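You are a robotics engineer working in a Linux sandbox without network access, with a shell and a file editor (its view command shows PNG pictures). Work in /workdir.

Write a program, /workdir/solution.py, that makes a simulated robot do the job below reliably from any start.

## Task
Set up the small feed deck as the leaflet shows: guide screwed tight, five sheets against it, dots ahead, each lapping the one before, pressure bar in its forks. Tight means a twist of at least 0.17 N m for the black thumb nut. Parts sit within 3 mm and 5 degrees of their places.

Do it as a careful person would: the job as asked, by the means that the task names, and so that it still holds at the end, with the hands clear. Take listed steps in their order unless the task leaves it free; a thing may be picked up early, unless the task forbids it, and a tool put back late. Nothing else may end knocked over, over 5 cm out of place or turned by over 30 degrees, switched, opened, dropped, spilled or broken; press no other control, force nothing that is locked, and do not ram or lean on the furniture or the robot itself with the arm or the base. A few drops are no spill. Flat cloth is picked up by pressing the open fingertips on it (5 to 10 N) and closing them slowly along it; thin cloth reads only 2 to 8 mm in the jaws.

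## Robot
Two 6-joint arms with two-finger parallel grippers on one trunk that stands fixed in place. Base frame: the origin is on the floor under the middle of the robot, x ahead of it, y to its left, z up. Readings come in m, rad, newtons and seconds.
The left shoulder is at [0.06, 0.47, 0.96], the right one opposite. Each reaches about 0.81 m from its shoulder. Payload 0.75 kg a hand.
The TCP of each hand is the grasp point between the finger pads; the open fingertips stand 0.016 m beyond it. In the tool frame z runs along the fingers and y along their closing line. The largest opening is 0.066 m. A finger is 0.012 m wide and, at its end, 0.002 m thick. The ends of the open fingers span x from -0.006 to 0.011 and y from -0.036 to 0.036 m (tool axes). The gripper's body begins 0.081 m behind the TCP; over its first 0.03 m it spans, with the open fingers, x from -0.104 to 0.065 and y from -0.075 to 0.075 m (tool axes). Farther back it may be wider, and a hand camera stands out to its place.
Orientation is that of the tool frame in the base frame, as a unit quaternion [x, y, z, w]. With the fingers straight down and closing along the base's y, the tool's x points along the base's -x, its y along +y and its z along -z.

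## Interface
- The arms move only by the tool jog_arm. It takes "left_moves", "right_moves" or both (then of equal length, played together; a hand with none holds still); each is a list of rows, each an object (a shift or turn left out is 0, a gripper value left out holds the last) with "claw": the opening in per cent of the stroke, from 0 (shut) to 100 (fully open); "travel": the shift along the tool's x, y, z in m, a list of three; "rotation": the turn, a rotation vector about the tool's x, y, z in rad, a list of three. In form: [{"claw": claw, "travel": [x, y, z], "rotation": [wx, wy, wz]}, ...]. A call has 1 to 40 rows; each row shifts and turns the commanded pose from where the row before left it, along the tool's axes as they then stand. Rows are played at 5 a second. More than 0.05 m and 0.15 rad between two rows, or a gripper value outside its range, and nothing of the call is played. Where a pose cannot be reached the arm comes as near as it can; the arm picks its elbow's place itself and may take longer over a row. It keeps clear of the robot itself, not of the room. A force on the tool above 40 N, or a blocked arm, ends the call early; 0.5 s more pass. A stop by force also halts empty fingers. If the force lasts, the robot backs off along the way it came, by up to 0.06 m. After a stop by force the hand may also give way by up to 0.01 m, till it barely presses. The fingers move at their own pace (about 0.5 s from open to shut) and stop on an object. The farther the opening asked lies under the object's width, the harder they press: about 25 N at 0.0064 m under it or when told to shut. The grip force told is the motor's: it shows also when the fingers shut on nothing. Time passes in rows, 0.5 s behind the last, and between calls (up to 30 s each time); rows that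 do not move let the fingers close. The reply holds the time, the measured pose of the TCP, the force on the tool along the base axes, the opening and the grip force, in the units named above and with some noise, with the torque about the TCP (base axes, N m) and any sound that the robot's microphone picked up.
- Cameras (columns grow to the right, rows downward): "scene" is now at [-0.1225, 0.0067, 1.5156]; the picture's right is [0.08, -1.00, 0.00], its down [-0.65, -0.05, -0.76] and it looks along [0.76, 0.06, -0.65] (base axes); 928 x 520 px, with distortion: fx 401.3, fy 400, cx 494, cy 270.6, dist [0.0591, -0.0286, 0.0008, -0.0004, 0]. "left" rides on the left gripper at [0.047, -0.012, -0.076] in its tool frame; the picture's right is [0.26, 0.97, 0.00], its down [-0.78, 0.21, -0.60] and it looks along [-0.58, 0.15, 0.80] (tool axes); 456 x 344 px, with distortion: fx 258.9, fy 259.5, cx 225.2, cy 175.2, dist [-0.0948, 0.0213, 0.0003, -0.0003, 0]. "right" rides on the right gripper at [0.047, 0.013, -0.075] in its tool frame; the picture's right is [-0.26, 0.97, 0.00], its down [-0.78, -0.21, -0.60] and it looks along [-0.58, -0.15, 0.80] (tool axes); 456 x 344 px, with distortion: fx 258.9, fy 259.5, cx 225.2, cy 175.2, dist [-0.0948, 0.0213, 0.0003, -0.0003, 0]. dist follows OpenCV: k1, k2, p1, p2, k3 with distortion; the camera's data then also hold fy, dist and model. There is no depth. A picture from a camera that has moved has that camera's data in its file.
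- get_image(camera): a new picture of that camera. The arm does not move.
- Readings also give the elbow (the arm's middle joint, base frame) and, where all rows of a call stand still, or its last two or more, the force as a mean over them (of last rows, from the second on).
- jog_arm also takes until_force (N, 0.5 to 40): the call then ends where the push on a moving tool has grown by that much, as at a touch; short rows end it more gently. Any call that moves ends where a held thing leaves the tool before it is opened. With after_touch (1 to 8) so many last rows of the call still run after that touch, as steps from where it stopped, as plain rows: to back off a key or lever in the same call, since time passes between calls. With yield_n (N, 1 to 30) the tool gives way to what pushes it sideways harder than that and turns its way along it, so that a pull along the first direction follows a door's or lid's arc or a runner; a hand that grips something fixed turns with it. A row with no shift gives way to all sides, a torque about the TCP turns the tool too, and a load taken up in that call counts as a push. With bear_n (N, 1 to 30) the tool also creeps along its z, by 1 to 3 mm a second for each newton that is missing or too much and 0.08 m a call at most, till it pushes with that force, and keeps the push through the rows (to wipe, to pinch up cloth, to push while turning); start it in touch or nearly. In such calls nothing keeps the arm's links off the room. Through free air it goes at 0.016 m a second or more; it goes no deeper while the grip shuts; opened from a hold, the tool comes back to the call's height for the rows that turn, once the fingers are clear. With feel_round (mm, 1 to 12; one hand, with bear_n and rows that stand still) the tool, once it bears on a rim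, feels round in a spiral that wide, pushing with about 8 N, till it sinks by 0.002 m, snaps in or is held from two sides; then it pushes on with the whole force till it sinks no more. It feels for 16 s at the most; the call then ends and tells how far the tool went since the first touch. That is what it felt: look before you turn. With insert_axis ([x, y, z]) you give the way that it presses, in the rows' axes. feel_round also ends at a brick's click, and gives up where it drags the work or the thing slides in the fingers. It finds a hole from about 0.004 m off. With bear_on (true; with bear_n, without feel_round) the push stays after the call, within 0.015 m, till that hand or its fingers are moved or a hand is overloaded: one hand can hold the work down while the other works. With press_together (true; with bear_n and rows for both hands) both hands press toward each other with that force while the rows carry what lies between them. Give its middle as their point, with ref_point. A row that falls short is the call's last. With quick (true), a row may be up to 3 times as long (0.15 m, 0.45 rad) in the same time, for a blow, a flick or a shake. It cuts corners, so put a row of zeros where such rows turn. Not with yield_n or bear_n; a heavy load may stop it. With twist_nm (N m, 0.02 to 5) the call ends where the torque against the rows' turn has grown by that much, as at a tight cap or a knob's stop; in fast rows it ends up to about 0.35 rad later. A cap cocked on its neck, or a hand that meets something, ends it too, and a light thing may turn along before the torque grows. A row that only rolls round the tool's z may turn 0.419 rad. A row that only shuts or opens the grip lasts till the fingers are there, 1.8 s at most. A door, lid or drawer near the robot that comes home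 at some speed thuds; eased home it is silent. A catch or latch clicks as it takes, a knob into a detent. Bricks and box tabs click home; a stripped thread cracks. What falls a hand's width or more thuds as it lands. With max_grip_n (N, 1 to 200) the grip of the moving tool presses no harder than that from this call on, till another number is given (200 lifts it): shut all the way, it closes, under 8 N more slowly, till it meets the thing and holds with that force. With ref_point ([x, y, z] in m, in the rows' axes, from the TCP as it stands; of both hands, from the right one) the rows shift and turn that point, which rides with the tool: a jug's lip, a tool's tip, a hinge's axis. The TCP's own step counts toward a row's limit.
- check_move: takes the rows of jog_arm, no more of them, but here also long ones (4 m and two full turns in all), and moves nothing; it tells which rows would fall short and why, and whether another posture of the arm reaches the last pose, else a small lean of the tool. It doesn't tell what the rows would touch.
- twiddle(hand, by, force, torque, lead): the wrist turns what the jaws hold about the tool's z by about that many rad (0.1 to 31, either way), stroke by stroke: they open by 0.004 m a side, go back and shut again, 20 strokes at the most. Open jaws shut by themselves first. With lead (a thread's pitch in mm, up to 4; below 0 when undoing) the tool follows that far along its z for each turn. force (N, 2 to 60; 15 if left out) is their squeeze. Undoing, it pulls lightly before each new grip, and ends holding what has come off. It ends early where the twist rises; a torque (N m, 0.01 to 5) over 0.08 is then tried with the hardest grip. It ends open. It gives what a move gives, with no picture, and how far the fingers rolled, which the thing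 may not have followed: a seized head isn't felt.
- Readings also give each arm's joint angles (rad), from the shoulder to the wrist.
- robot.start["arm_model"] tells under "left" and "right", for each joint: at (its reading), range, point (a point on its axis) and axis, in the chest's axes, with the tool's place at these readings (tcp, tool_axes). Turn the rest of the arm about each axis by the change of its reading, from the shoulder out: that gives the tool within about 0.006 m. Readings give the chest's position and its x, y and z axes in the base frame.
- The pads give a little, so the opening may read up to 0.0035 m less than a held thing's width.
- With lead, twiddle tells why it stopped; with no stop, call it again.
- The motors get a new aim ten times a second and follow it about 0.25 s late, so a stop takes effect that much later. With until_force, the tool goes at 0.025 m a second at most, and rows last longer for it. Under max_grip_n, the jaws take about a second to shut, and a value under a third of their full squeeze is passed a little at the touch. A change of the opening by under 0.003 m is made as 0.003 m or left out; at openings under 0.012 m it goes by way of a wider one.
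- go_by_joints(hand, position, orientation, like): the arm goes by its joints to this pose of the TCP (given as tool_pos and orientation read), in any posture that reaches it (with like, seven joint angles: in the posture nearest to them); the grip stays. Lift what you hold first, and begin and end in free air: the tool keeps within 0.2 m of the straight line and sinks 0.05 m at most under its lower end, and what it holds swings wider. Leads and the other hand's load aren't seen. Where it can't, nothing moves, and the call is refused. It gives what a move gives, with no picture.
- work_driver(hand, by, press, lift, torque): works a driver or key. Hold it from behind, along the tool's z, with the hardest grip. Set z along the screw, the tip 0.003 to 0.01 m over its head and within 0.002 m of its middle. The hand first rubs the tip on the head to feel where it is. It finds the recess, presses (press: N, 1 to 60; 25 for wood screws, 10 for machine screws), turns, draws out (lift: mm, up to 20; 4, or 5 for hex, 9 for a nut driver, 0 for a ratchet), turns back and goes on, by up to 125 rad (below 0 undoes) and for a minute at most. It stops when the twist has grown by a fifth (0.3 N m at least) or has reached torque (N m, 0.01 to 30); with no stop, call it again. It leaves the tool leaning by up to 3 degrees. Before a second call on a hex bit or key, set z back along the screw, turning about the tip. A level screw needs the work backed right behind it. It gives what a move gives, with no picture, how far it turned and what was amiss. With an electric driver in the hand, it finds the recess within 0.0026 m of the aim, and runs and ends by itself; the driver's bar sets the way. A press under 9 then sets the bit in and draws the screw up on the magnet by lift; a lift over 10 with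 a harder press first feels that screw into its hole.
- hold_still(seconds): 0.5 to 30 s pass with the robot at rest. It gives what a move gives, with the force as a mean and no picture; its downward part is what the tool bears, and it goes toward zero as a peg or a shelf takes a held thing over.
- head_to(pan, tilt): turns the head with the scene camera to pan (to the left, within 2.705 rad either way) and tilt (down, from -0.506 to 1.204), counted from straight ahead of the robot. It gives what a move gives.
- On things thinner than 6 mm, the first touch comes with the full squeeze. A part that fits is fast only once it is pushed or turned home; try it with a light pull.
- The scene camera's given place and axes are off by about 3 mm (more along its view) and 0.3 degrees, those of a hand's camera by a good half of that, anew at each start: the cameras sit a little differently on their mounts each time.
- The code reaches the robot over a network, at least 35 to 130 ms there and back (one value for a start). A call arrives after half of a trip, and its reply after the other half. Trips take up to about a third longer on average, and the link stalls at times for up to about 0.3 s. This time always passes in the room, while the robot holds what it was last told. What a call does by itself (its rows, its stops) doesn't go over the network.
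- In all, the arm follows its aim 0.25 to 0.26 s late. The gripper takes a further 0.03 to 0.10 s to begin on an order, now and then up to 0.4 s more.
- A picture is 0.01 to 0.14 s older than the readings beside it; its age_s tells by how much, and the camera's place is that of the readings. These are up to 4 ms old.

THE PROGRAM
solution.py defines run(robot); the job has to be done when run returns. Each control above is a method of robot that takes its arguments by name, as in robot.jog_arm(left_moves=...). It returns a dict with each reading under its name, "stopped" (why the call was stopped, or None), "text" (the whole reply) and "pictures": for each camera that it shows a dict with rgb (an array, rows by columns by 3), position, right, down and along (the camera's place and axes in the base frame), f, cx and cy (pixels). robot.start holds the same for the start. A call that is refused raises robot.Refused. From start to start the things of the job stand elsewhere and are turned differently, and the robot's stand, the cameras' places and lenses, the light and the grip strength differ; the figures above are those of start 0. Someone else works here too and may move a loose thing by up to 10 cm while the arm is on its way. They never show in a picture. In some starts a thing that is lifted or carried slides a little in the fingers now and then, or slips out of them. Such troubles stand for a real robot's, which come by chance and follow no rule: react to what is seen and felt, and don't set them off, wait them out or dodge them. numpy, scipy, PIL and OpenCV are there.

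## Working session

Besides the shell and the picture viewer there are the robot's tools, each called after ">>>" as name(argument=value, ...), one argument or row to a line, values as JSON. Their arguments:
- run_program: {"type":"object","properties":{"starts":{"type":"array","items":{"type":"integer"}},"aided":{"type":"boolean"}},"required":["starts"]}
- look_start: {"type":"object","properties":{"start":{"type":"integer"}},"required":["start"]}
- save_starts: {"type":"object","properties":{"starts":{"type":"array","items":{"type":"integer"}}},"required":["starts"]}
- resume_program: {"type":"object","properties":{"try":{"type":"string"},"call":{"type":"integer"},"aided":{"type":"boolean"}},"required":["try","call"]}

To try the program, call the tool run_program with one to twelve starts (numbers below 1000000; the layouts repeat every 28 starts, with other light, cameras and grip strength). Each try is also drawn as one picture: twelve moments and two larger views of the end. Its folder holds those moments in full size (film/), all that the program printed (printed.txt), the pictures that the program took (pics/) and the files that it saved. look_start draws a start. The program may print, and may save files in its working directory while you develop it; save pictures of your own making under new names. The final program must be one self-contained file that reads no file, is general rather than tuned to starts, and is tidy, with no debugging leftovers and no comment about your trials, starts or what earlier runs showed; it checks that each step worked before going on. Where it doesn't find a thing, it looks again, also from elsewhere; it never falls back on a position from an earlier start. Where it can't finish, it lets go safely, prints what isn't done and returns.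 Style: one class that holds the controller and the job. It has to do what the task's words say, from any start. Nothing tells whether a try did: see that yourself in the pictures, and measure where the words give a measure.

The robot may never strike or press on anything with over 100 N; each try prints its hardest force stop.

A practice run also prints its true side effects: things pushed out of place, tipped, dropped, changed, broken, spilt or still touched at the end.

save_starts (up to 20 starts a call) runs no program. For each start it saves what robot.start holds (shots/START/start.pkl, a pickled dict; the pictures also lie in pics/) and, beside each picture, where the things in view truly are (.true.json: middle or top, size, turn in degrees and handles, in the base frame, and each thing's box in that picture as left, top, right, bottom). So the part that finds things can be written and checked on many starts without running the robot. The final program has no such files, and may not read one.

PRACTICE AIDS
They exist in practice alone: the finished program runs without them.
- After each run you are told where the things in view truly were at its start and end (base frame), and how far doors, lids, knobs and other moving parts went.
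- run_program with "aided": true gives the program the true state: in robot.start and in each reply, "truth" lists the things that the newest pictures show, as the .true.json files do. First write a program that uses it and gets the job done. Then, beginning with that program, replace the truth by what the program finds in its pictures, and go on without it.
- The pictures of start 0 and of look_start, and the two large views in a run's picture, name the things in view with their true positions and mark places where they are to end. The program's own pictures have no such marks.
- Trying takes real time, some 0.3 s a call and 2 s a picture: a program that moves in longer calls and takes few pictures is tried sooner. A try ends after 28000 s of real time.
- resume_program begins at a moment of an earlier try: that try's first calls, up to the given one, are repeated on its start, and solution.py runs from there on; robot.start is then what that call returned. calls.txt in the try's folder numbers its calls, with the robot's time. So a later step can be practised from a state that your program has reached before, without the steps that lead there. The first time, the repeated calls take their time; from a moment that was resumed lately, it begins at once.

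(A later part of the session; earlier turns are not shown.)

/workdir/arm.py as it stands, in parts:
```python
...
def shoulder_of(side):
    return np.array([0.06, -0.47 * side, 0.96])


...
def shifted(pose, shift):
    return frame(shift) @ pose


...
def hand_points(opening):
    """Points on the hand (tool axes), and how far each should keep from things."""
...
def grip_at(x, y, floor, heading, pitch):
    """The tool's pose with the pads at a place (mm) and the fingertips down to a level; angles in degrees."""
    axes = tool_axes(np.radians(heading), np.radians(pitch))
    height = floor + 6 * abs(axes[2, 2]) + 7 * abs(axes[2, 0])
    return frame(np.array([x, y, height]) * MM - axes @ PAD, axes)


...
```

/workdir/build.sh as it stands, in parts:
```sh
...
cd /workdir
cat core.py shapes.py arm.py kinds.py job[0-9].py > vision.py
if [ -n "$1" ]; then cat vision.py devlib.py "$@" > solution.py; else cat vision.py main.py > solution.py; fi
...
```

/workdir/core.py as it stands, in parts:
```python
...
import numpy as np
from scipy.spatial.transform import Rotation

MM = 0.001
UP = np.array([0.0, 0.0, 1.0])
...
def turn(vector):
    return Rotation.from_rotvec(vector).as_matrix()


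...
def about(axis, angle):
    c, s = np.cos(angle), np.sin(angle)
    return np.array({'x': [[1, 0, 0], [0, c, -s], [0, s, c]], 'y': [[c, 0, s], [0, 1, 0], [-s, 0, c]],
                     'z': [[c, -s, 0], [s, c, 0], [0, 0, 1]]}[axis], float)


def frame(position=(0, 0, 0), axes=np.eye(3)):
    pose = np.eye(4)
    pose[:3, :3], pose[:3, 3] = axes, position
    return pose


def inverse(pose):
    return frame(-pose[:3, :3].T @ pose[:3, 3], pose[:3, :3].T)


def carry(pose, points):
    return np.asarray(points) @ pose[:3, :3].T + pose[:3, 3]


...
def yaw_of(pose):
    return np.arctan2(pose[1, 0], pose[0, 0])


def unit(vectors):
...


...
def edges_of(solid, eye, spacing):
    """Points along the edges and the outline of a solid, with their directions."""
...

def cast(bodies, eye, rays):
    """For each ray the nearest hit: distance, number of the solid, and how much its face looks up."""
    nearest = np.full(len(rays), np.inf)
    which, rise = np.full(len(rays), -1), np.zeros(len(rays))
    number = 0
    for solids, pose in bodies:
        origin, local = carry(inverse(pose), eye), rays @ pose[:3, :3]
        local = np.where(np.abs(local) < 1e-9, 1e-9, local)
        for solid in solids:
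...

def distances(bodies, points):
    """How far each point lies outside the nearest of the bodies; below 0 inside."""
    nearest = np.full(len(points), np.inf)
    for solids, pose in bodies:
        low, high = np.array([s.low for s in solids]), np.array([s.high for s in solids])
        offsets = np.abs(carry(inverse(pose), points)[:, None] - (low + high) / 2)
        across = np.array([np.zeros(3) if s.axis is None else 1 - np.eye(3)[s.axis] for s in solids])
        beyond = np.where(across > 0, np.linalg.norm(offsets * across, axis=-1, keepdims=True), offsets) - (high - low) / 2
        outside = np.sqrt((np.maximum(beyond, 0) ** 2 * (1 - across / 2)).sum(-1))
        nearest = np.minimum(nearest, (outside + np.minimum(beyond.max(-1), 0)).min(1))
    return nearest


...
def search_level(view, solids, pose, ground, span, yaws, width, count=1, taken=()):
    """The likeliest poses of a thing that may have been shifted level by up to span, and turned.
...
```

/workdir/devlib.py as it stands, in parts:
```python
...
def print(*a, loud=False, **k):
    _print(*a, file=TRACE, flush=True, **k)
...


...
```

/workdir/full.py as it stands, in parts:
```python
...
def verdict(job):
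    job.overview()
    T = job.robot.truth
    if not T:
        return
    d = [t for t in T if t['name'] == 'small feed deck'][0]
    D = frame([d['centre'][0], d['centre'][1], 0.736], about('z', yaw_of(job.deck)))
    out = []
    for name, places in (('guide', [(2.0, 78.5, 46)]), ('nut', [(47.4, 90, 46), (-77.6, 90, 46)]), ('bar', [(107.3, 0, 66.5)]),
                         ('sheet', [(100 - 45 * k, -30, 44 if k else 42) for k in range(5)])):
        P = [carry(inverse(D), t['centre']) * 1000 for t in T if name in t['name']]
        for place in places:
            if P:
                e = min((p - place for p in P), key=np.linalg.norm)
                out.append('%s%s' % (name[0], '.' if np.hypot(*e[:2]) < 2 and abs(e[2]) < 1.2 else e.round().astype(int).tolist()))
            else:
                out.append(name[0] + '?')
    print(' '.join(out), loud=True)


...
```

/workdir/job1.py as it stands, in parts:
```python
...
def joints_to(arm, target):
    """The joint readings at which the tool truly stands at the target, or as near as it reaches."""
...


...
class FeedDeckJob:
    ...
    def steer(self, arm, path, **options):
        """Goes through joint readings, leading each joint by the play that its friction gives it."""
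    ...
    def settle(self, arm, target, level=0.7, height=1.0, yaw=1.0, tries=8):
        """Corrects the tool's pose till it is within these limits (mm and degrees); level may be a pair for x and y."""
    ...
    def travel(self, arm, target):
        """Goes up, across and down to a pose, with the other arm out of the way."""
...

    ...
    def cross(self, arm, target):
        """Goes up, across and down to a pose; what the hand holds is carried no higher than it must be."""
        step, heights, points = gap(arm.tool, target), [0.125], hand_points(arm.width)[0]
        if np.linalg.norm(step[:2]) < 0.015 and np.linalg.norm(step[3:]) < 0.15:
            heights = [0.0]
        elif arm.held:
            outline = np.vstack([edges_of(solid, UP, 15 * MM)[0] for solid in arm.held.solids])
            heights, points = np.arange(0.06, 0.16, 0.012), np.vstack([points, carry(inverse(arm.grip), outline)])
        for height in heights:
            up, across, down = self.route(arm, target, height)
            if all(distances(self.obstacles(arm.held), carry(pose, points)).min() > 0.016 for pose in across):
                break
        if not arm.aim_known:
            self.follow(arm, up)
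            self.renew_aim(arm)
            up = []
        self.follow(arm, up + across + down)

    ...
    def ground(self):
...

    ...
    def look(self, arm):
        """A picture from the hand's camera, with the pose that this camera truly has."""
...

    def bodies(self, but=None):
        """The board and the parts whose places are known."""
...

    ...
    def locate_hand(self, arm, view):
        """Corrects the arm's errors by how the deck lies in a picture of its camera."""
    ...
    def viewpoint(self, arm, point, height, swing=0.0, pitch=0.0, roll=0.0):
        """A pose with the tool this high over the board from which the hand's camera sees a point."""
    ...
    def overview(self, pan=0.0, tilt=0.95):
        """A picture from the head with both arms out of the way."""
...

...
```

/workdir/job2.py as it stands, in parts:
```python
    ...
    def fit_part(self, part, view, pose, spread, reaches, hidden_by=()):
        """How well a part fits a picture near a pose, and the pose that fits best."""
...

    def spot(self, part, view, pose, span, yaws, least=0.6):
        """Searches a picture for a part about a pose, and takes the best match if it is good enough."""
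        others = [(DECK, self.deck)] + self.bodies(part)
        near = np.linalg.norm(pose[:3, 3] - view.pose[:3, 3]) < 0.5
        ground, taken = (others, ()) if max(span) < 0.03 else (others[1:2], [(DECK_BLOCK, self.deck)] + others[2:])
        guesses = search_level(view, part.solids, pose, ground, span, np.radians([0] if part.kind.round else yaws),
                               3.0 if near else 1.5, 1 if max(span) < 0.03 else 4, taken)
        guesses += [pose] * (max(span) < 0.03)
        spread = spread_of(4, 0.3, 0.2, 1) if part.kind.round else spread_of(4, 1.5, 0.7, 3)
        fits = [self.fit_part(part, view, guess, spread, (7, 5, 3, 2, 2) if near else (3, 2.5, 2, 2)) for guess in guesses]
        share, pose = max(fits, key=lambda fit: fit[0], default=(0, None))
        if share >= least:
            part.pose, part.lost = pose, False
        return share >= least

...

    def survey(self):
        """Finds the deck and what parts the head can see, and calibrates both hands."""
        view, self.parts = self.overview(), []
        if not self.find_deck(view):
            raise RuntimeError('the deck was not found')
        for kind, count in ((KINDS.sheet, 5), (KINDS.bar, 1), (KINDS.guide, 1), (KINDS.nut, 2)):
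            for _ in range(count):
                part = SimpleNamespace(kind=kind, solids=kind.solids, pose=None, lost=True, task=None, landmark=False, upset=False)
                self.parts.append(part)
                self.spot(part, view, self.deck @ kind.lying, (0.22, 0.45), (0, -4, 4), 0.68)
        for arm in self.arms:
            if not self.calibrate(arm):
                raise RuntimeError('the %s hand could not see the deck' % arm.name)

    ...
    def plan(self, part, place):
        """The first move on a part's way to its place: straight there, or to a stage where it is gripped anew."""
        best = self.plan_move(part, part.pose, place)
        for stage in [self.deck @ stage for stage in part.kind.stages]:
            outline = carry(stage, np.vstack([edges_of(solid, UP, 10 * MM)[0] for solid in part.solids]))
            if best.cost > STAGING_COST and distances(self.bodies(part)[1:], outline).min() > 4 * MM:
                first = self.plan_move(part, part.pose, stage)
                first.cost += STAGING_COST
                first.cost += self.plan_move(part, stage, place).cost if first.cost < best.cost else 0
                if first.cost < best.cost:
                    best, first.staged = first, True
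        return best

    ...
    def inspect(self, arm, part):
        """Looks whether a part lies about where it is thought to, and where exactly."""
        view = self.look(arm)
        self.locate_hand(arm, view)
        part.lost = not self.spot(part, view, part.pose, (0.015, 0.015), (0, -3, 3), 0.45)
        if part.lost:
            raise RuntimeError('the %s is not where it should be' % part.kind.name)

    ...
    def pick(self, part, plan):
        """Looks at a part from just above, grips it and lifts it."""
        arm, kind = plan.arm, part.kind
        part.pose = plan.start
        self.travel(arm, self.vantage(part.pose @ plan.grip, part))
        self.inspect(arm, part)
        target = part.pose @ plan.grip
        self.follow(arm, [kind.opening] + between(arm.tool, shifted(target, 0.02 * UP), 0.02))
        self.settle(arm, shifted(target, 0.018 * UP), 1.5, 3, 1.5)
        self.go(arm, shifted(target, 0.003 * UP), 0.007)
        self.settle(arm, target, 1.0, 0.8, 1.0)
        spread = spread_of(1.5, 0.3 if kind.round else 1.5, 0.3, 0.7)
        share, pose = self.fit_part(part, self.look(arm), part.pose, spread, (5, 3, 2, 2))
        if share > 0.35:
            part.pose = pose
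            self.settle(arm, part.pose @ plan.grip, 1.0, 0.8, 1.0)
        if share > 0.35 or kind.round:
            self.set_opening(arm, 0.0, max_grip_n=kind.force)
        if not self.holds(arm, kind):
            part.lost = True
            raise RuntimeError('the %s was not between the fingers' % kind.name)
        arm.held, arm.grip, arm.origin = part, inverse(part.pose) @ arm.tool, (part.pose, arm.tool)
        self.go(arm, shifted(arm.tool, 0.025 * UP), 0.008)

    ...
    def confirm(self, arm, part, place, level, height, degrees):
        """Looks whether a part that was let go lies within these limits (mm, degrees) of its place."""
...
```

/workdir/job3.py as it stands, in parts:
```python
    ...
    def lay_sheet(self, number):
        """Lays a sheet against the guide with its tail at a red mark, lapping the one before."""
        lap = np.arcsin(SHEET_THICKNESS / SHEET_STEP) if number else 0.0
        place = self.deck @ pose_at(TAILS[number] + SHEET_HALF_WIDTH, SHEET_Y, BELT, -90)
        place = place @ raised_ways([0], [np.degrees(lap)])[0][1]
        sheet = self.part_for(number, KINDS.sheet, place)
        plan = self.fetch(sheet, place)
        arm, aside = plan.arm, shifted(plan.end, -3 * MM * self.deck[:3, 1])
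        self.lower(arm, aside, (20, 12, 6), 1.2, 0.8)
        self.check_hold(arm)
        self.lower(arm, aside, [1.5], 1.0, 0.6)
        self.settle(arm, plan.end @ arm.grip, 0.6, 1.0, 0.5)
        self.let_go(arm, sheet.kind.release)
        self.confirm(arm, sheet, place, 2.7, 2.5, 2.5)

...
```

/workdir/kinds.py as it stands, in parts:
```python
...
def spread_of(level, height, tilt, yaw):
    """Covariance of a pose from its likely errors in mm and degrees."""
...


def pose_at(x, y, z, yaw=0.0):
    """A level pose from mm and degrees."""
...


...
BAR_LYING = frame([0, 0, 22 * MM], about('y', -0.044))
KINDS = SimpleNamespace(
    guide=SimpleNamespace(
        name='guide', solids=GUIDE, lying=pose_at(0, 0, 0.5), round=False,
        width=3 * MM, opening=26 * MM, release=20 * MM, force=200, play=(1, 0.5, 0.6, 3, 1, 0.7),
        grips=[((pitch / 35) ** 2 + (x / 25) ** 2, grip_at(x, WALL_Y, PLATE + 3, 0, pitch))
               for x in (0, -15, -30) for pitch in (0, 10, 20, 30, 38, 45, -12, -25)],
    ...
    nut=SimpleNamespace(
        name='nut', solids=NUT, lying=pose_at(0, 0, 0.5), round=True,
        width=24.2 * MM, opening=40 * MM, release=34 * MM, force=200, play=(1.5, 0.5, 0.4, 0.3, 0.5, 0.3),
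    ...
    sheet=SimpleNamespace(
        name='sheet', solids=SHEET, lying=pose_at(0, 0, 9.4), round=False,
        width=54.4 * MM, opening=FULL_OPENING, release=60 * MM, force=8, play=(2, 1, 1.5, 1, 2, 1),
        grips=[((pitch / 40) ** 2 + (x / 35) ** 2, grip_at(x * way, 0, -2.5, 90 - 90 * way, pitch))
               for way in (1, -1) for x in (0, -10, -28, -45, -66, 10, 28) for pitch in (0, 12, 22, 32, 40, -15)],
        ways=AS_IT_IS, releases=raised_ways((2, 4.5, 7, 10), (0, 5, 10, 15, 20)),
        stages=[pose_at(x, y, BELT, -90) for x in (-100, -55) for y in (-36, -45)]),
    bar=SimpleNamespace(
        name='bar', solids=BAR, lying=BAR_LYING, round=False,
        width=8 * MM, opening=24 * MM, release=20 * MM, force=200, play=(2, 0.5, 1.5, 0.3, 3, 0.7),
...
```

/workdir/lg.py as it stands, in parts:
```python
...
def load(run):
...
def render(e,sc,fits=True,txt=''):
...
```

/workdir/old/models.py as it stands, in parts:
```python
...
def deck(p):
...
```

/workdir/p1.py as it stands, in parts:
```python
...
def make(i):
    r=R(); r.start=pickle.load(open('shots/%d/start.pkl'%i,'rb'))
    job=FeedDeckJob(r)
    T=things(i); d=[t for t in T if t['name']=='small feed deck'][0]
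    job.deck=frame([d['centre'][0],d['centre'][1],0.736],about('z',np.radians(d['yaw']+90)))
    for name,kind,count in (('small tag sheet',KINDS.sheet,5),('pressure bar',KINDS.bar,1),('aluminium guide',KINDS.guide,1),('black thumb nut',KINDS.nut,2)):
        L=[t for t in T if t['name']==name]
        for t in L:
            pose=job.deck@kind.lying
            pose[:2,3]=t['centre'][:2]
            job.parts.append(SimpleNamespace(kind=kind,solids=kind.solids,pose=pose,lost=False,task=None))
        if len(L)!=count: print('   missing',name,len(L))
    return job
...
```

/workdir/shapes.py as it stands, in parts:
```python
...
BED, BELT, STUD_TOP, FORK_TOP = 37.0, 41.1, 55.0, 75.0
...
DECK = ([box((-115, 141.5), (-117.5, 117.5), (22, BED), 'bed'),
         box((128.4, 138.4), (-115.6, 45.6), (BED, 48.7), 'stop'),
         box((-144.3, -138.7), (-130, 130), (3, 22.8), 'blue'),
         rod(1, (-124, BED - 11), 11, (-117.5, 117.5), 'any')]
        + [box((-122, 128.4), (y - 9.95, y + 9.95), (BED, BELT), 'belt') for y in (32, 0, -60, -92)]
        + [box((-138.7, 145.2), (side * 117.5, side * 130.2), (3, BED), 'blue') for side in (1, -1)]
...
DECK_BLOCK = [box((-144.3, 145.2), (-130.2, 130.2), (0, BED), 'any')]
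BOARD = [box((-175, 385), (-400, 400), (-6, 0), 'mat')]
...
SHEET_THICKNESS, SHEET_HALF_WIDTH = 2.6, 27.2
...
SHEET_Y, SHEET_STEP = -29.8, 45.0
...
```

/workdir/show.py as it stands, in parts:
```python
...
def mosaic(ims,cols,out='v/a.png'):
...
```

```bash
cd /workdir && python3 - <<'E'
def sub(f,a,b,n=1):
    s=open(f).read(); assert s.count(a)>=1,(f,a); assert n!=1 or s.count(a)==1,(f,a,s.count(a)); open(f,'w').write(s.replace(a,b))
s=open('job2.py').read()
a=s.index('    def spot('); b=s.index('    def survey(')
s=s[:a]+'''    def spot(self, part, view, guesses, spread, least):
        """Takes the pose of a part from the best of some guesses, if a picture bears it out well enough."""
        fits = []
        for guess in guesses:
            near = np.linalg.norm(guess[:3, 3] - view.pose[:3, 3]) < 0.5
            fits.append(self.fit_part(part, view, guess, spread, (7, 5, 3, 2, 2) if near else (3, 2.5, 2, 2)))
        share, pose = max(fits, key=lambda fit: fit[0], default=(0, None))
        if share >= least:
            part.pose, part.lost = pose, False
        return share >= least

    def resting(self, part, pose):
        """How a part would lie on the things under it, at about this pose."""
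        level = frame(pose[:3, 3], about('z', yaw_of(pose)))
        offsets = carry(frame(axes=level[:3, :3]), outline_of(part.solids, 5 * MM))
        tops = np.maximum(tops_under([(DECK, self.deck)] + self.bodies(part), level[:3, 3] + offsets), self.ground())
        height, *slopes = linprog([1, 0, 0], A_ub=-np.c_[np.ones(len(offsets)), offsets[:, :2]], b_ub=offsets[:, 2] - tops,
                                  bounds=[(None, None), (-0.5, 0.5), (-0.5, 0.5)]).x
        return frame([*level[:2, 3], height], turn([np.arctan(slopes[1]), -np.arctan(slopes[0]), 0]) @ level[:3, :3])

    def scan_board(self, part, view, middle, span, yaws):
        """Guesses for a part that lies on the board, about a point."""
        pose = self.deck @ part.kind.lying
        pose[:2, 3] = middle[:2]
        width = 3.0 if np.linalg.norm(middle - view.pose[:3, 3]) < 0.5 else 1.5
        return search_level(view, part.solids, pose, [(BOARD, self.deck)], span, np.radians([0] if part.kind.round else yaws),
                            width, 4, [(DECK_BLOCK, self.deck)] + self.bodies(part)[1:] + part.decoys)

    def scan_deck(self, part, view, yaws):
        """Guesses for a part that lies on the deck."""
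        pose = self.resting(part, self.deck @ part.kind.lying @ pose_at(0, 0, 0, 0))
        width = 3.0 if np.linalg.norm(pose[:3, 3] - view.pose[:3, 3]) < 0.5 else 1.5
        return search_level(view, part.solids, pose, [(BOARD, self.deck @ pose_at(0, 0, BED))], (0.14, 0.13),
                            np.radians([0] if part.kind.round else yaws), width, 4, part.decoys)

    def outlooks(self, last):
        """Pictures that may show a lost part, each with the middle and the span of what to search in it."""
        view = self.overview()
        points = [carry(self.deck, [x, y, 0]) for y in (-0.24, 0.24, 0, -0.36) for x in (-0.09, 0.1)]
        if last is not None:
            yield view, last[:3, 3], (0.13, 0.13)
            points.insert(0, np.r_[last[:2, 3], self.ground() + 0.02])
        yield view, self.deck[:3, 3], (0.22, 0.45)
        for point in points:
            arm = min(self.arms, key=lambda arm: np.linalg.norm(point - shoulder_of(arm.side)))
            self.travel(arm, self.viewpoint(arm, point, 0.15))
            view = self.look(arm)
            self.locate_hand(arm, view)
            yield view, point, (0.13, 0.13)

    def search(self, part):
        """Looks for a lost part from the head and from the hands: about where it last was, and all over the board."""
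        turned = 0 if part.pose is None else np.degrees(yaw_of(inverse(self.deck) @ part.pose))
        for view, middle, span in self.outlooks(part.pose):
            yaws = turned + np.arange(-40, 41, 4) if max(span) < 0.2 else (0, -4, 4)
            guesses = self.scan_board(part, view, middle, span, yaws)
            if max(span) < 0.2 and distances([(DECK_BLOCK, self.deck)], middle[None] * [1, 1, 0] + self.ground() * UP) < 0.08:
                guesses += self.scan_deck(part, view, yaws)
            if self.spot(part, view, guesses + [self.resting(part, guess) for guess in guesses], part.kind.doubt, 0.68):
                return
        raise RuntimeError('the %s was not found' % part.kind.name)

'''+s[b:]
open('job2.py','w').write(s)
sub('job2.py',"landmark=False, upset=False)","landmark=False, decoys=[])")
sub('job2.py',"                self.spot(part, view, self.deck @ kind.lying, (0.22, 0.45), (0, -4, 4), 0.68)",
"                self.spot(part, view, self.scan_board(part, view, self.deck[:3, 3], (0.22, 0.45), (0, -4, 4)), kind.doubt, 0.68)")
sub('job2.py','''        part.lost = not self.spot(part, view, part.pose, (0.015, 0.015), (0, -3, 3), 0.45)
''','''        guesses = search_level(view, part.solids, part.pose, [(DECK, self.deck)] + self.bodies(part), (0.015, 0.015),
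                               np.radians([0] if part.kind.round else (0, -3, 3)), 3.0)
        part.lost = not self.spot(part, view, guesses + [part.pose], part.kind.doubt, 0.45)
''')
sub('job2.py',"outline = carry(stage, np.vstack([edges_of(solid, UP, 10 * MM)[0] for solid in part.solids]))","outline = carry(stage, outline_of(part.solids, 10 * MM))")
sub('job1.py','''            outline = np.vstack([edges_of(solid, UP, 15 * MM)[0] for solid in arm.held.solids])
            heights, points = np.arange(0.06, 0.16, 0.012), np.vstack([points, carry(inverse(arm.grip), outline)])
''','''            heights = np.arange(0.06, 0.16, 0.012)
            points = np.vstack([points, carry(inverse(arm.grip), outline_of(arm.held.solids, 15 * MM))])
''')
sub('core.py','''def cast(bodies''','''def outline_of(solids, spacing):
    return np.vstack([edges_of(solid, UP, spacing)[0] for solid in solids])


def cast(bodies''')
sub('core.py','''def distances(bodies''','''def tops_under(bodies, points):
    """How high the topmost of some bodies reaches at each of these places."""
    eye = points.mean(0) + 20 * UP
    rays = unit(points - eye)
    return eye[2] + cast(bodies, eye, rays)[0] * rays[:, 2]


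def distances(bodies''')
sub('core.py','from scipy.spatial','from scipy.optimize import linprog\nfrom scipy.spatial')
sub('kinds.py',"lying=pose_at(0, 0, 0.5), round=False,","lying=pose_at(0, 0, 0.5), round=False, doubt=spread_of(4, 1.5, 0.7, 3),")
sub('kinds.py',"lying=pose_at(0, 0, 0.5), round=True,","lying=pose_at(0, 0, 0.5), round=True, doubt=spread_of(4, 0.3, 0.2, 1),")
sub('kinds.py',"lying=pose_at(0, 0, 9.4), round=False,","lying=pose_at(0, 0, 9.4), round=False, doubt=spread_of(4, 1.5, 0.7, 3),")
sub('kinds.py',"lying=BAR_LYING, round=False,","lying=BAR_LYING, round=False, doubt=spread_of(4, 1.5, 0.7, 3),")
# shallow grips for a sheet that lies flat
sub('kinds.py','''               for way in (1, -1) for x in (0, -10, -28, -45, -66, 10, 28) for pitch in (0, 12, 22, 32, 40, -15)],
''','''               for way in (1, -1) for x in (0, -10, -28, -45, -66, 10, 28) for pitch in (0, 12, 22, 32, 40, -15)]
        + [(8 + (pitch / 25) ** 2 + (x / 25) ** 2, grip_at(x * way, 0, 1.5, 90 - 90 * way, pitch))
           for way in (1, -1) for x in (0, -20) for pitch in (0, 12, 22, 32, 40)],
''')
sub('job2.py','''        if share > 0.35 or kind.round:
''','''        spare = carry(inverse(part.pose) @ arm.tool, hand_points(kind.opening)[0])[:, 2].min()
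        if kind is KINDS.sheet and spare > 0:
            self.steer(arm, [joints_to(arm, shifted(arm.tool, -(spare + 0.7 * MM) * UP))])
        if share > 0.35 or kind.round:
''')
# sheets: aim at the wall
sub('job3.py','''        self.settle(arm, plan.end @ arm.grip, 0.6, 1.0, 0.5)
''','''        self.settle(arm, shifted(plan.end @ arm.grip, 0.8 * MM * self.deck[:3, 1]), (0.6, 1.2), 1.4, 0.6, tries=5)
''')
sub('job3.py',"self.confirm(arm, sheet, place, 2.7, 2.5, 2.5)","self.confirm(arm, sheet, place, 3.5, 2.5, 3)")
sub('job3.py',"TAILS[number] + SHEET_HALF_WIDTH, SHEET_Y","TAILS[number] + SHEET_HALF_WIDTH - 0.5, SHEET_Y")
sub('p1.py',"lost=False,task=None","lost=False,task=None,landmark=False,decoys=[]")
# verdict prints the sheets' errors
sub('full.py',"'.' if np.hypot(*e[:2]) < 2 and abs(e[2]) < 1.2 else e.round().astype(int).tolist()))","'.' if np.hypot(*e[:2]) < 1.5 and abs(e[2]) < 1.2 else str(e.round().astype(int).tolist()).replace(' ', '')))")
E
./build.sh full.py && grep -n "^RESUME\|^UPTO" full.py && timeout 550 python3 p1.py "[12,21,16,0]"
```

```text
1713 solution.py
3:RESUME = None
4:UPTO = 99
12 [ 575. -100.] G r1.4/29 N r4.7/42 [l p52 36] N r0.9/19 [r p25 117] S l13.4/42S>r5.5/37 S l9.1/41S>r1.7/34 S l8.3/41S>r0.6/17 S l6.8/45 S l3.8/41 B r2.7/48 11s
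21 [482.  57.] G r5.5/29S>l0.7/29 N r5.0/19S>l0.2/0 [l p0 246] N r3.9/35 [l p0 246] S l2.5/35 S l0.9/23 S l0.5/14 S l0.4/8 S l0.4/8 B r2.8/47 5s
16 [493.  51.] G r5.7/29S>l1.0/29 N r4.4/10S>l0.2/10 [l p0 246] N r3.4/35 [l p0 246] S l2.7/41 S l1.1/32 S l0.7/14 S l0.5/14 S l0.4/8 B r6.8/12S>r2.7/47 7s
0 [544. -93.] G r1.3/19 N r3.5/35 [l p48 69] N r0.8/10 [r p18 132] S l9.4/40S>r3.3/35 S l7.4/40S>r1.1/32 S l6.6/40S>r0.5/14 S l3.9/41 S l2.7/41 B r1.4/33 10s
```

>>> run_program(
  starts=[12,21,16,0,23,1,15,9],
  aided=true,
)

```text
start 12: the program ran to its end; ended at 1613 s after 1026 calls; force stops 0; side effects: none; picture: runs/038_start12/film.png
truly, at the start (base frame, m): small feed deck middle [0.575, -0.1, 0.774], turned -89.0 degrees; aluminium guide middle [0.572, -0.295, 0.746], turned -89.0 degrees; small tag sheet middle [0.509, 0.089, 0.746], turned 3.0 degrees; small tag sheet middle [0.508, 0.173, 0.746], turned 0.0 degrees; small tag sheet middle [0.507, 0.257, 0.746], turned 2.0 degrees; small tag sheet middle [0.688, 0.149, 0.746], turned -1.0 degrees; small tag sheet middle [0.687, 0.233, 0.746], turned 2.0 degrees; pressure bar middle [0.604, -0.449, 0.758], turned 1.0 degrees; black thumb nut middle [0.426, -0.425, 0.743], turned -171.0 degrees; black thumb nut middle [0.556, -0.396, 0.743], turned -51.0 degrees
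truly, at the end (base frame, m): small feed deck middle [0.575, -0.101, 0.774], turned -89.0 degrees; aluminium guide middle [0.576, -0.023, 0.782], turned -89.0 degrees; small tag sheet middle [0.584, -0.13, 0.78], turned -89.0 degrees; small tag sheet middle [0.629, -0.13, 0.78], turned -89.0 degrees; small tag sheet middle [0.674, -0.13, 0.778], turned -90.0 degrees; small tag sheet middle [0.488, -0.133, 0.78], turned -91.0 degrees; small tag sheet middle [0.538, -0.131, 0.78], turned -90.0 degrees; pressure bar middle [0.604, -0.449, 0.758], turned 1.0 degrees; black thumb nut middle [0.496, -0.012, 0.782], turned -116.0 degrees; black thumb nut middle [0.621, -0.01, 0.782], turned -70.0 degrees; folded red t-shirt middle [0.531, -0.625, 0.761], turned -89.0 degrees; folded red t-shirt middle [0.53, -0.633, 0.74], turned -91.0 degrees
Setback: the nut was not between the fingers.
Setback: the nut was not between the fingers.
Setback: the nut was not between the fingers.
Setback: the sheet slipped out of the fingers.
Setback: the sheet slipped out of the fingers.
Setback: the sheet is held up on its way down.
Setback: the sheet slipped out of the fingers.
Setback: the sheet slipped out of the fingers.
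Setback: the sheet is not where it should be.
Setback: the sheet was not between the fingers.
Setback: the sheet was not between the fingers.
Setback: the sheet was not between the fingers.
done [9]
g. n. n. b[-81,-348,-44] s. s. s[-1,1,0] s[-2,0,0] s[-7,-1,0]
calls 1026 pictures 94 cpu 134 t 1613

start 21: the program ran to its end; ended at 935 s after 645 calls; force stops 0; side effects: none; picture: runs/038_start21/film.png
truly, at the start (base frame, m): small feed deck middle [0.482, 0.057, 0.774], turned -91.0 degrees; aluminium guide middle [0.473, -0.138, 0.746], turned -91.0 degrees; small tag sheet middle [0.42, 0.248, 0.746], turned 1.0 degrees; small tag sheet middle [0.421, 0.332, 0.746], turned -2.0 degrees; small tag sheet middle [0.423, 0.416, 0.746], turned 0.0 degrees; small tag sheet middle [0.601, 0.303, 0.746], turned -3.0 degrees; small tag sheet middle [0.602, 0.387, 0.746], turned 0.0 degrees; pressure bar middle [0.501, -0.292, 0.758], turned -1.0 degrees; black thumb nut middle [0.638, -0.233, 0.743], turned -155.0 degrees; black thumb nut middle [0.379, -0.228, 0.743], turned -43.0 degrees; feed deck board middle [0.587, 0.055, 0.742], turned -91.0 degrees; feed deck leaflet middle [0.762, 0.053, 0.869], turned -91.0 degrees
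truly, at the end (base frame, m): small feed deck middle [0.479, 0.06, 0.774], turned -90.0 degrees; aluminium guide middle [0.485, 0.026, 0.787], turned -95.0 degrees; small tag sheet middle [0.419, 0.248, 0.746], turned 1.0 degrees; small tag sheet middle [0.421, 0.332, 0.746], turned -2.0 degrees; small tag sheet middle [0.422, 0.416, 0.746], turned 0.0 degrees; small tag sheet middle [0.6, 0.303, 0.746], turned -3.0 degrees; small tag sheet middle [0.602, 0.387, 0.746], turned 0.0 degrees; pressure bar middle [0.501, -0.292, 0.758], turned -1.0 degrees; black thumb nut middle [0.638, -0.233, 0.743], turned -155.0 degrees; black thumb nut middle [0.379, -0.228, 0.743], turned -43.0 degrees; folded red t-shirt middle [0.481, -0.475, 0.761], turned -89.0 degrees; folded red t-shirt middle [0.48, -0.483, 0.74], turned -91.0 degrees
Setback: the guide is held up on its way down.
Setback: the holes of the guide did not find the studs.
Setback: the holes of the guide did not find the studs.
Setback: the holes of the guide did not find the studs.
Setback: the holes of the guide did not find the studs.
done [0]
g[5,-112,5] n[116,-380,-39] n[-18,-380,-39] b[-80,-352,-44] s[-163,217,-32] s[-118,217,-34] s[-73,217,-34] s[-28,217,-34] s[17,217,-34]
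calls 645 pictures 75 cpu 44 t 935

start 16: the program ran to its end; ended at 187 s after 151 calls; force stops 0; side effects: fd guide is still touched; picture: runs/038_start16/film.png
truly, at the start (base frame, m): small feed deck middle [0.493, 0.051, 0.774], turned -89.0 degrees; aluminium guide middle [0.493, -0.144, 0.746], turned -89.0 degrees; small tag sheet middle [0.423, 0.24, 0.746], turned 3.0 degrees; small tag sheet middle [0.421, 0.324, 0.746], turned 0.0 degrees; small tag sheet middle [0.419, 0.408, 0.746], turned 2.0 degrees; small tag sheet middle [0.602, 0.302, 0.746], turned -1.0 degrees; small tag sheet middle [0.6, 0.386, 0.746], turned 2.0 degrees; pressure bar middle [0.587, -0.296, 0.758], turned -4.0 degrees; black thumb nut middle [0.596, -0.227, 0.743], turned -91.0 degrees; black thumb nut middle [0.644, -0.208, 0.743], turned -27.0 degrees
truly, at the end (base frame, m): small feed deck middle [0.493, 0.052, 0.774], turned -89.0 degrees; aluminium guide middle [0.29, -0.495, 1.063], turned -90.0 degrees; small tag sheet middle [0.423, 0.24, 0.746], turned 3.0 degrees; small tag sheet middle [0.421, 0.324, 0.746], turned 0.0 degrees; small tag sheet middle [0.419, 0.408, 0.746], turned 2.0 degrees; small tag sheet middle [0.602, 0.302, 0.746], turned -1.0 degrees; small tag sheet middle [0.6, 0.386, 0.746], turned 2.0 degrees; pressure bar middle [0.588, -0.296, 0.758], turned -4.0 degrees; black thumb nut middle [0.597, -0.227, 0.743], turned -91.0 degrees; black thumb nut middle [0.644, -0.208, 0.743], turned -27.0 degrees; folded red t-shirt middle [0.481, -0.475, 0.761], turned -89.0 degrees; folded red t-shirt middle [0.48, -0.483, 0.74], turned -91.0 degrees
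Setback: the guide is held up on its way down.
Setback: the guide is held up on its way down.
Setback: the guide is held up on its way down.
Setback: the guide is held up on its way down.
Setback: the guide is held up on its way down.
Setback: the guide is held up on its way down.
Setback: the guide is held up on its way down.
Setback: the guide is held up on its way down.
Setback: the guide is held up on its way down.
Setback: the guide is held up on its way down.
done [0]
g[-219,-620,281] n[97,-354,-39] n[175,-372,-39] b[-21,-350,-44] s[-165,220,-32] s[-120,220,-34] s[-75,220,-34] s[-30,220,-34] s[15,220,-34]
calls 151 pictures 13 cpu 30 t 187

start 0: the program ran to its end; ended at 1119 s after 673 calls; force stops 0; side effects: none; picture: runs/038_start0/film.png
truly, at the start (base frame, m): small feed deck middle [0.544, -0.093, 0.774], turned -88.0 degrees; aluminium guide middle [0.544, -0.288, 0.746], turned -88.0 degrees; small tag sheet middle [0.474, 0.095, 0.746], turned 4.0 degrees; small tag sheet middle [0.472, 0.179, 0.746], turned 1.0 degrees; small tag sheet middle [0.47, 0.263, 0.746], turned 3.0 degrees; small tag sheet middle [0.653, 0.158, 0.746], turned 0.0 degrees; small tag sheet middle [0.65, 0.242, 0.746], turned 3.0 degrees; pressure bar middle [0.578, -0.441, 0.758], turned 2.0 degrees; black thumb nut middle [0.507, -0.355, 0.743], turned -110.0 degrees; black thumb nut middle [0.601, -0.377, 0.743], turned 112.0 degrees
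truly, at the end (base frame, m): small feed deck middle [0.545, -0.093, 0.774], turned -88.0 degrees; aluminium guide middle [0.544, -0.015, 0.782], turned -88.0 degrees; small tag sheet middle [0.51, -0.125, 0.78], turned -88.0 degrees; small tag sheet middle [0.465, -0.125, 0.78], turned -89.0 degrees; small tag sheet middle [0.645, -0.12, 0.778], turned -89.0 degrees; small tag sheet middle [0.599, -0.121, 0.78], turned -89.0 degrees; small tag sheet middle [0.555, -0.123, 0.78], turned -89.0 degrees; pressure bar middle [0.652, -0.089, 0.802], turned -88.0 degrees; black thumb nut middle [0.464, -0.005, 0.782], turned -100.0 degrees; black thumb nut middle [0.589, -0.002, 0.782], turned 169.0 degrees; folded red t-shirt middle [0.531, -0.625, 0.761], turned -89.0 degrees; folded red t-shirt middle [0.53, -0.633, 0.74], turned -91.0 degrees
done [11]
g. n. n. b. s. s[-2,0,0] s. s. s.
calls 673 pictures 69 cpu 66 t 1119

start 23: the program ran to its end; ended at 1065 s after 578 calls; force stops 0; side effects: none; picture: runs/038_start23/film.png
truly, at the start (base frame, m): small feed deck middle [0.527, -0.05, 0.774], turned -90.0 degrees; aluminium guide middle [0.522, -0.245, 0.746], turned -90.0 degrees; small tag sheet middle [0.462, 0.14, 0.746], turned 2.0 degrees; small tag sheet middle [0.462, 0.224, 0.746], turned -1.0 degrees; small tag sheet middle [0.462, 0.308, 0.746], turned 1.0 degrees; small tag sheet middle [0.642, 0.198, 0.746], turned -2.0 degrees; small tag sheet middle [0.642, 0.282, 0.746], turned 1.0 degrees; pressure bar middle [0.552, -0.399, 0.758], turned 0.0 degrees; black thumb nut middle [0.369, -0.262, 0.743], turned 38.0 degrees; black thumb nut middle [0.494, -0.328, 0.743], turned 109.0 degrees; feed deck board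 middle [0.632, -0.05, 0.742], turned -90.0 degrees
truly, at the end (base frame, m): small feed deck middle [0.527, -0.05, 0.774], turned -90.0 degrees; aluminium guide middle [0.528, 0.029, 0.782], turned -89.0 degrees; small tag sheet middle [0.581, -0.078, 0.78], turned -90.0 degrees; small tag sheet middle [0.626, -0.078, 0.778], turned -90.0 degrees; small tag sheet middle [0.45, -0.08, 0.78], turned -89.0 degrees; small tag sheet middle [0.535, -0.079, 0.78], turned -90.0 degrees; small tag sheet middle [0.491, -0.079, 0.78], turned -89.0 degrees; pressure bar middle [0.635, -0.05, 0.802], turned -90.0 degrees; black thumb nut middle [0.449, 0.04, 0.782], turned 83.0 degrees; black thumb nut middle [0.574, 0.04, 0.782], turned 72.0 degrees; folded red t-shirt middle [0.531, -0.575, 0.761], turned -89.0 degrees; folded red t-shirt middle [0.53, -0.583, 0.74], turned -91.0 degrees
Setback: the nut is not where it should be.
done [11]
g. n. n. b. s[-1,2,0] s[-1,2,0] s[-2,1,0] s. s[3,0,0]
calls 578 pictures 68 cpu 71 t 1065

start 1: the program ran to its end; ended at 930 s after 519 calls; force stops 0; side effects: none; picture: runs/038_start1/film.png
truly, at the start (base frame, m): small feed deck middle [0.491, 0.003, 0.774], turned -89.0 degrees; aluminium guide middle [0.491, -0.192, 0.746], turned -89.0 degrees; small tag sheet middle [0.422, 0.191, 0.746], turned 3.0 degrees; small tag sheet middle [0.419, 0.275, 0.746], turned 0.0 degrees; small tag sheet middle [0.417, 0.359, 0.746], turned 2.0 degrees; small tag sheet middle [0.6, 0.254, 0.746], turned -1.0 degrees; small tag sheet middle [0.598, 0.338, 0.746], turned 2.0 degrees; pressure bar middle [0.525, -0.345, 0.758], turned 1.0 degrees; black thumb nut middle [0.565, -0.288, 0.743], turned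 30.0 degrees; black thumb nut middle [0.633, -0.185, 0.743], turned -28.0 degrees; feed deck board middle [0.596, 0.005, 0.742], turned -89.0 degrees; feed deck leaflet middle [0.772, 0.01, 0.869], turned -89.0 degrees
truly, at the end (base frame, m): small feed deck middle [0.491, 0.003, 0.774], turned -88.0 degrees; aluminium guide middle [0.492, 0.081, 0.782], turned -88.0 degrees; small tag sheet middle [0.501, -0.026, 0.78], turned -88.0 degrees; small tag sheet middle [0.457, -0.028, 0.78], turned -88.0 degrees; small tag sheet middle [0.411, -0.029, 0.78], turned -88.0 degrees; small tag sheet middle [0.591, -0.025, 0.778], turned -89.0 degrees; small tag sheet middle [0.546, -0.026, 0.78], turned -89.0 degrees; pressure bar middle [0.599, 0.005, 0.802], turned -88.0 degrees; black thumb nut middle [0.411, 0.091, 0.782], turned 96.0 degrees; black thumb nut middle [0.536, 0.094, 0.782], turned -108.0 degrees; folded red t-shirt middle [0.481, -0.525, 0.761], turned -89.0 degrees; folded red t-shirt middle [0.48, -0.533, 0.74], turned -91.0 degrees
Setback: the guide is held up on its way down.
done [11]
g. n. n. b. s. s. s. s. s.
calls 519 pictures 67 cpu 58 t 930

start 15: the program ran to its end; ended at 1078 s after 548 calls; force stops 0; side effects: none; picture: runs/038_start15/film.png
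truly, at the start (base frame, m): small feed deck middle [0.377, 0.05, 0.774], turned -90.0 degrees; aluminium guide middle [0.372, -0.145, 0.746], turned -90.0 degrees; small tag sheet middle [0.312, 0.24, 0.746], turned 2.0 degrees; small tag sheet middle [0.312, 0.324, 0.746], turned -1.0 degrees; small tag sheet middle [0.312, 0.408, 0.746], turned 1.0 degrees; small tag sheet middle [0.492, 0.298, 0.746], turned -2.0 degrees; small tag sheet middle [0.492, 0.382, 0.746], turned 1.0 degrees; pressure bar middle [0.402, -0.299, 0.758], turned 0.0 degrees; black thumb nut middle [0.455, -0.213, 0.743], turned -162.0 degrees; black thumb nut middle [0.213, -0.151, 0.743], turned 168.0 degrees; feed deck board middle [0.482, 0.05, 0.742], turned -90.0 degrees; feed deck leaflet middle [0.658, 0.05, 0.869], turned -90.0 degrees
truly, at the end (base frame, m): small feed deck middle [0.377, 0.05, 0.774], turned -90.0 degrees; aluminium guide middle [0.379, 0.128, 0.782], turned -90.0 degrees; small tag sheet middle [0.432, 0.02, 0.78], turned -90.0 degrees; small tag sheet middle [0.385, 0.02, 0.78], turned -90.0 degrees; small tag sheet middle [0.342, 0.02, 0.78], turned -90.0 degrees; small tag sheet middle [0.477, 0.019, 0.778], turned -90.0 degrees; small tag sheet middle [0.296, 0.02, 0.78], turned -90.0 degrees; pressure bar middle [0.484, 0.051, 0.802], turned -90.0 degrees; black thumb nut middle [0.424, 0.14, 0.782], turned -171.0 degrees; black thumb nut middle [0.299, 0.14, 0.782], turned 85.0 degrees; folded red t-shirt middle [0.381, -0.475, 0.761], turned -89.0 degrees; folded red t-shirt middle [0.38, -0.483, 0.74], turned -91.0 degrees
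Setback: the guide slipped out of the fingers.
Setback: the sheet slipped out of the fingers.
Setback: the bar slipped out of the fingers.
Setback: the bar slipped out of the fingers.
done [11]
g. n. n. b. s. s. s[-2,0,0] s. s.
calls 548 pictures 82 cpu 92 t 1078

start 9: the program ran to its end; ended at 960 s after 501 calls; force stops 0; side effects: none; picture: runs/038_start9/film.png
truly, at the start (base frame, m): small feed deck middle [0.385, -0.095, 0.774], turned -89.0 degrees; aluminium guide middle [0.385, -0.29, 0.746], turned -89.0 degrees; small tag sheet middle [0.315, 0.093, 0.746], turned 3.0 degrees; small tag sheet middle [0.313, 0.177, 0.746], turned 0.0 degrees; small tag sheet middle [0.31, 0.261, 0.746], turned 2.0 degrees; small tag sheet middle [0.493, 0.156, 0.746], turned -1.0 degrees; small tag sheet middle [0.491, 0.24, 0.746], turned 2.0 degrees; pressure bar middle [0.419, -0.443, 0.758], turned 1.0 degrees; black thumb nut middle [0.409, -0.384, 0.743], turned 37.0 degrees; black thumb nut middle [0.247, -0.294, 0.743], turned 6.0 degrees; feed deck board middle [0.49, -0.092, 0.742], turned -89.0 degrees; feed deck leaflet middle [0.665, -0.088, 0.869], turned -89.0 degrees
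truly, at the end (base frame, m): small feed deck middle [0.384, -0.095, 0.774], turned -89.0 degrees; aluminium guide middle [0.384, -0.016, 0.782], turned -88.0 degrees; small tag sheet middle [0.483, -0.124, 0.778], turned -89.0 degrees; small tag sheet middle [0.35, -0.125, 0.78], turned -89.0 degrees; small tag sheet middle [0.303, -0.126, 0.78], turned -88.0 degrees; small tag sheet middle [0.44, -0.123, 0.78], turned -89.0 degrees; small tag sheet middle [0.394, -0.124, 0.78], turned -88.0 degrees; pressure bar middle [0.491, -0.093, 0.802], turned -89.0 degrees; black thumb nut middle [0.429, -0.004, 0.782], turned 53.0 degrees; black thumb nut middle [0.304, -0.007, 0.782], turned -18.0 degrees; folded red t-shirt middle [0.381, -0.625, 0.761], turned -89.0 degrees; folded red t-shirt middle [0.38, -0.633, 0.74], turned -91.0 degrees
Setback: the guide lies 10.6 mm off its place.
done [11]
g. n. n. b. s[-2,-1,0] s. s. s. s[-2,1,0]
calls 501 pictures 66 cpu 62 t 960
```

```bash
cd /workdir
sed -n 68,112p runs/038_start16/trace.txt | grep -v "pic " | cut -c1-170; echo; grep -v "pic \|held [0-9]\|settle" runs/038_start21/trace.txt | sed -n 22,62p | cut -c1-170
```

```text
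#### step 1 the guide on its studs
  [33-33] plan right cost 5.9 staged True grip [ -3.27 -26.    24.36   0.   150.     0.  ] end [ -5.  -30.   41.1   0.    0.    0. ]
  [33-34] travel 
  [34-35] inspect guide [  -3.77 -194.23   -0.3     0.      0.12    0.01] est [ 492.57 -143.59  733.26] true [([0.493, -0.144, 0.746], -89.0, 0)]
  [36-36] settle True [-1.27 -0.56  1.76  0.03  0.04  0.31]
  [37-41] settle True [-0.57 -0.3  -0.41 -0.18  0.06  0.12]
  [42-44] settle True [-0.4  -0.47 -0.21 -0.18  0.04 -0.28]
         held 46 guide err [ -0.7   0.7  -0.    1.    0.9 -88.    1.7] w 2.3 z 19
  [33-46] pick 
         held 47 guide err [ -0.4   1.  -12.9   1.    0.7 -88.    1.8] w 2.2 z 71
  [46-47] travel 
  [47-48] check_hold held [-10.12 -27.61  70.69  -0.48   0.02   0.06] w 2.2 F [-6.0, -8.6, 1.2]
         held 49 guide err [ -0.6   0.8 -12.7   0.    0.4 -89.    1.1] w 2.2 z 61
         held 50 guide err [ -0.4   0.8 -12.    0.    0.2 -88.    1.5] w 2.2 z 57
  [48-50] settle False [-0.29  0.26 -2.62  0.09  0.13  0.03]
         held 51 guide err [ -0.7   1.  -12.8   0.    0.5 -89.    1.3] w 2.2 z 54
         held 52 guide err [  0.1   1.  -13.    0.    0.8 -89.    1.4] w 2.2 z 54
  [50-52] settle False [-0.    0.92  2.06  0.7  -0.36 -0.07]
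         held 53 guide err [ -0.5   1.  -12.8   0.    1.2 -89.    1.6] w 2.2 z 53
         held 54 guide err [ -0.5  -0.  -12.6   0.    1.3 -89.    1.9] w 2.2 z 53
  [52-54] settle False [ 0.77  1.89  7.54  1.03 -0.85  0.47]
         held 55 guide err [ -0.4  -0.1 -12.7   0.    1.5 -89.    2. ] w 2.2 z 53
         held 56 guide err [ -0.1  -0.1 -12.5   0.    1.3 -89.    2.6] w 2.2 z 53
  [54-56] settle False [ 0.69  1.89  7.42  0.97 -0.88  1.17]
  [48-56] lower raised the guide is held up on its way down
Setback: the guide is held up on its way down.
         held 57 guide err [ -0.3  -0.8 -12.8   0.    1.3 -88.    2.7] w 2.2 z 78
         held 58 guide err [ -1.   -0.5 -12.7   1.    1.3 -90.    0.4] w 2.2 z 38
  [57-58] travel 
         held 59 guide err [ -0.7   0.2 -12.    0.    1.1 -89.    1.3] w 2.2 z 23
         held 60 guide err [ -0.7  -0.7 -12.9   1.    0.4 -88.    2.2] w 2.2 z 19
  [58-60] settle True [-0.28 -0.93 -0.78  0.16  0.2   0.7 ]
         held 61 guide err [ -0.8  -0.1 -11.9   0.    0.3 -88.    2.2] w 2.2 z 12
  [60-61] settle True [-0.25 -0.46  0.19  0.26  0.04  0.72]
         held 62 guide err [ -1.1  -0.2 -12.6   0.    0.9 -88.    1.9] w 2.2 z 12
         held 63 guide err [ -1.2  -0.4 -12.4   0.    0.8 -88.    1.8] w 2.2 z 12
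  [61-63] settle False [ 1.8   1.69  5.55  0.59 -0.73  0.31]
         held 64 guide err [ -1.3  -0.4 -12.4   0.    1.1 -88.    1.7] w 2.2 z 12

  [33-33] plan right cost 5.5 staged True grip [ -3.27 -26.    24.36   0.   150.     0.  ] end [ -5.  -30.   41.1   0.    0.    0. ]
  [33-34] travel 
  [34-35] inspect guide [  -5.56 -195.8     0.78    0.14    0.05    0.11] est [ 471.41 -131.28  734.48] true [([0.473, -0.138, 0.746], -91.0, 0)]
  [33-42] pick 
  [42-43] travel 
  [43-44] check_hold held [ -9.95 -30.7   69.8    2.72  -0.05   0.1 ] w 2.4 F [-3.4, -5.5, -0.1]
  [44-51] lower held [ -5.06 -29.2   43.6    0.84  -0.35   0.32] w 2.4 F [-5.3, -8.3, 2.3]
  [51-53] let_go 
  [53-53] plan left cost 0.7 staged False grip [ -3.27 -26.    24.36   0.   150.     0.  ] end [ 2.4 78.5 37.   0.   0.   0. ]
  [53-55] travel 
  [55-56] inspect guide [ -5.4  -29.32  41.13   0.1   -0.09   0.29] est [474.3   35.16 774.83] true [([0.476, 0.028, 0.787], -91.0, 0)]
  [53-70] pick 
  [70-71] travel 
  [71-72] check_hold held [ 5.63 80.28 77.06  1.6  -0.78  0.66] w 2.4 F [1.1, -1.3, 1.7]
  [73-74] droop nan
  [74-81] lower held [ 3.83 77.4  56.11 -0.45 -0.42 -0.24] w 2.4 F [-0.7, -1.1, 7.7]
  [82-84] lower held [ 1.38 77.48 48.47  0.41  0.42  0.1 ] w 2.4 F [1.4, 0.0, -5.3]
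  [85-87] lower held [ 1.56 77.5  50.11  0.47  0.17 -0.12] w 2.4 F [6.2, -8.0, -5.3]
  [88-89] lower held [ 1.46 77.26 49.03 -0.12 -0.05 -0.15] w 2.4 F [2.4, -3.3, 0.1]
  [89-90] droop -0.04027900216970621
  [91-92] droop nan
  [92-99] lower held [ 7.41 76.64 56.64 -0.21 -0.64 -0.3 ] w 2.4 F [-1.6, 1.8, 6.6]
  [100-104] lower held [ 7.51 76.84 55.28 -0.15 -0.32 -0.53] w 2.6 F [2.3, -0.5, 12.0]
  [105-107] lower held [ 5.64 76.6  51.87 -0.15 -0.18 -0.52] w 3.6 F [1.8, -3.0, 15.0]
  [108-110] lower held [ 5.17 76.2  50.89 -0.37 -0.18 -0.58] w 3.6 F [-1.7, 1.5, 15.1]
  [110-111] droop nan
  [112-113] droop 1.2765581350801962
  [113-121] lower held [ 0.55 79.6  54.22 -0.22 -0.15  0.17] w 2.4 F [11.2, -7.3, 4.8]
  [122-123] lower held [-0.25 79.18 52.71 -0.22 -0.15  0.17] w 2.4 F [7.0, -3.4, 6.9]
  [124-124] lower held [-0.79 79.7  51.92 -0.17  0.21  0.42] w 2.4 F [11.0, -7.9, 2.7]
  [125-126] lower held [-1.89 79.1  48.28 -0.02  0.32 -0.13] w 2.4 F [6.4, -4.7, 12.1]
  [126-127] droop nan
  [128-129] droop nan
  [129-133] lower raised the guide is held up on its way down
Setback: the guide is held up on its way down.
  [134-135] travel 
  [135-142] lower held [ -4.38 -30.47  47.11  -0.32  -0.64  -0.01] w 2.4 F [-5.2, 7.3, 7.0]
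  [142-144] let_go 
  [133-144] recover 
  [144-144] plan left cost 0.7 staged False grip [ -3.27 -26.    24.36   0.   150.     0.  ] end [ 2.4 78.5 37.   0.   0.   0. ]
  [144-145] travel 
```

```bash
cd /workdir && python3 - <<'E'
from lg import *
a=load('038_start16'); b=load('038_start21')
print([(i,l['call'],[(f['name'][0],round(float(f['share']),2),f['count']) for f in l['fits']]) for i,l in enumerate(a)][9:12])
print([(i,l['call'],[(f['name'][0],round(float(f['share']),2),f['count']) for f in l['fits']]) for i,l in enumerate(b)][10:19])
mosaic([render(a[i],1.1,True,'16: %d'%i) for i in (10,11)]+[render(b[i],1.1,True,'21: %d'%i) for i in (14,15,16,18)],3)
E
```

```text
[(9, 35, [('D', 0.71, 77), ('G', 0.99, 195), ('G', 0.99, 195)]), (10, 42, [('G', 0.97, 115)]), (11, 48, [('D', 0.97, 337), ('G', 1.0, 51), ('G', 1.0, 51)])]
[(10, 40, [('G', 1.0, 118)]), (11, 44, [('D', 0.98, 348), ('G', 0.6, 30), ('G', 1.0, 48)]), (12, 56, [('D', 0.94, 680), ('G', 0.87, 169), ('G', 0.88, 169)]), (13, 66, [('G', 0.9, 88)]), (14, 72, [('D', 0.98, 318), ('G', 0.84, 32), ('G', 0.98, 48)]), (15, 74, [('G', 0.0, 0)]), (16, 90, [('G', 1.0, 31)]), (17, 92, [('G', 0.0, 0)]), (18, 111, [('G', 0.09, 5)])]
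```

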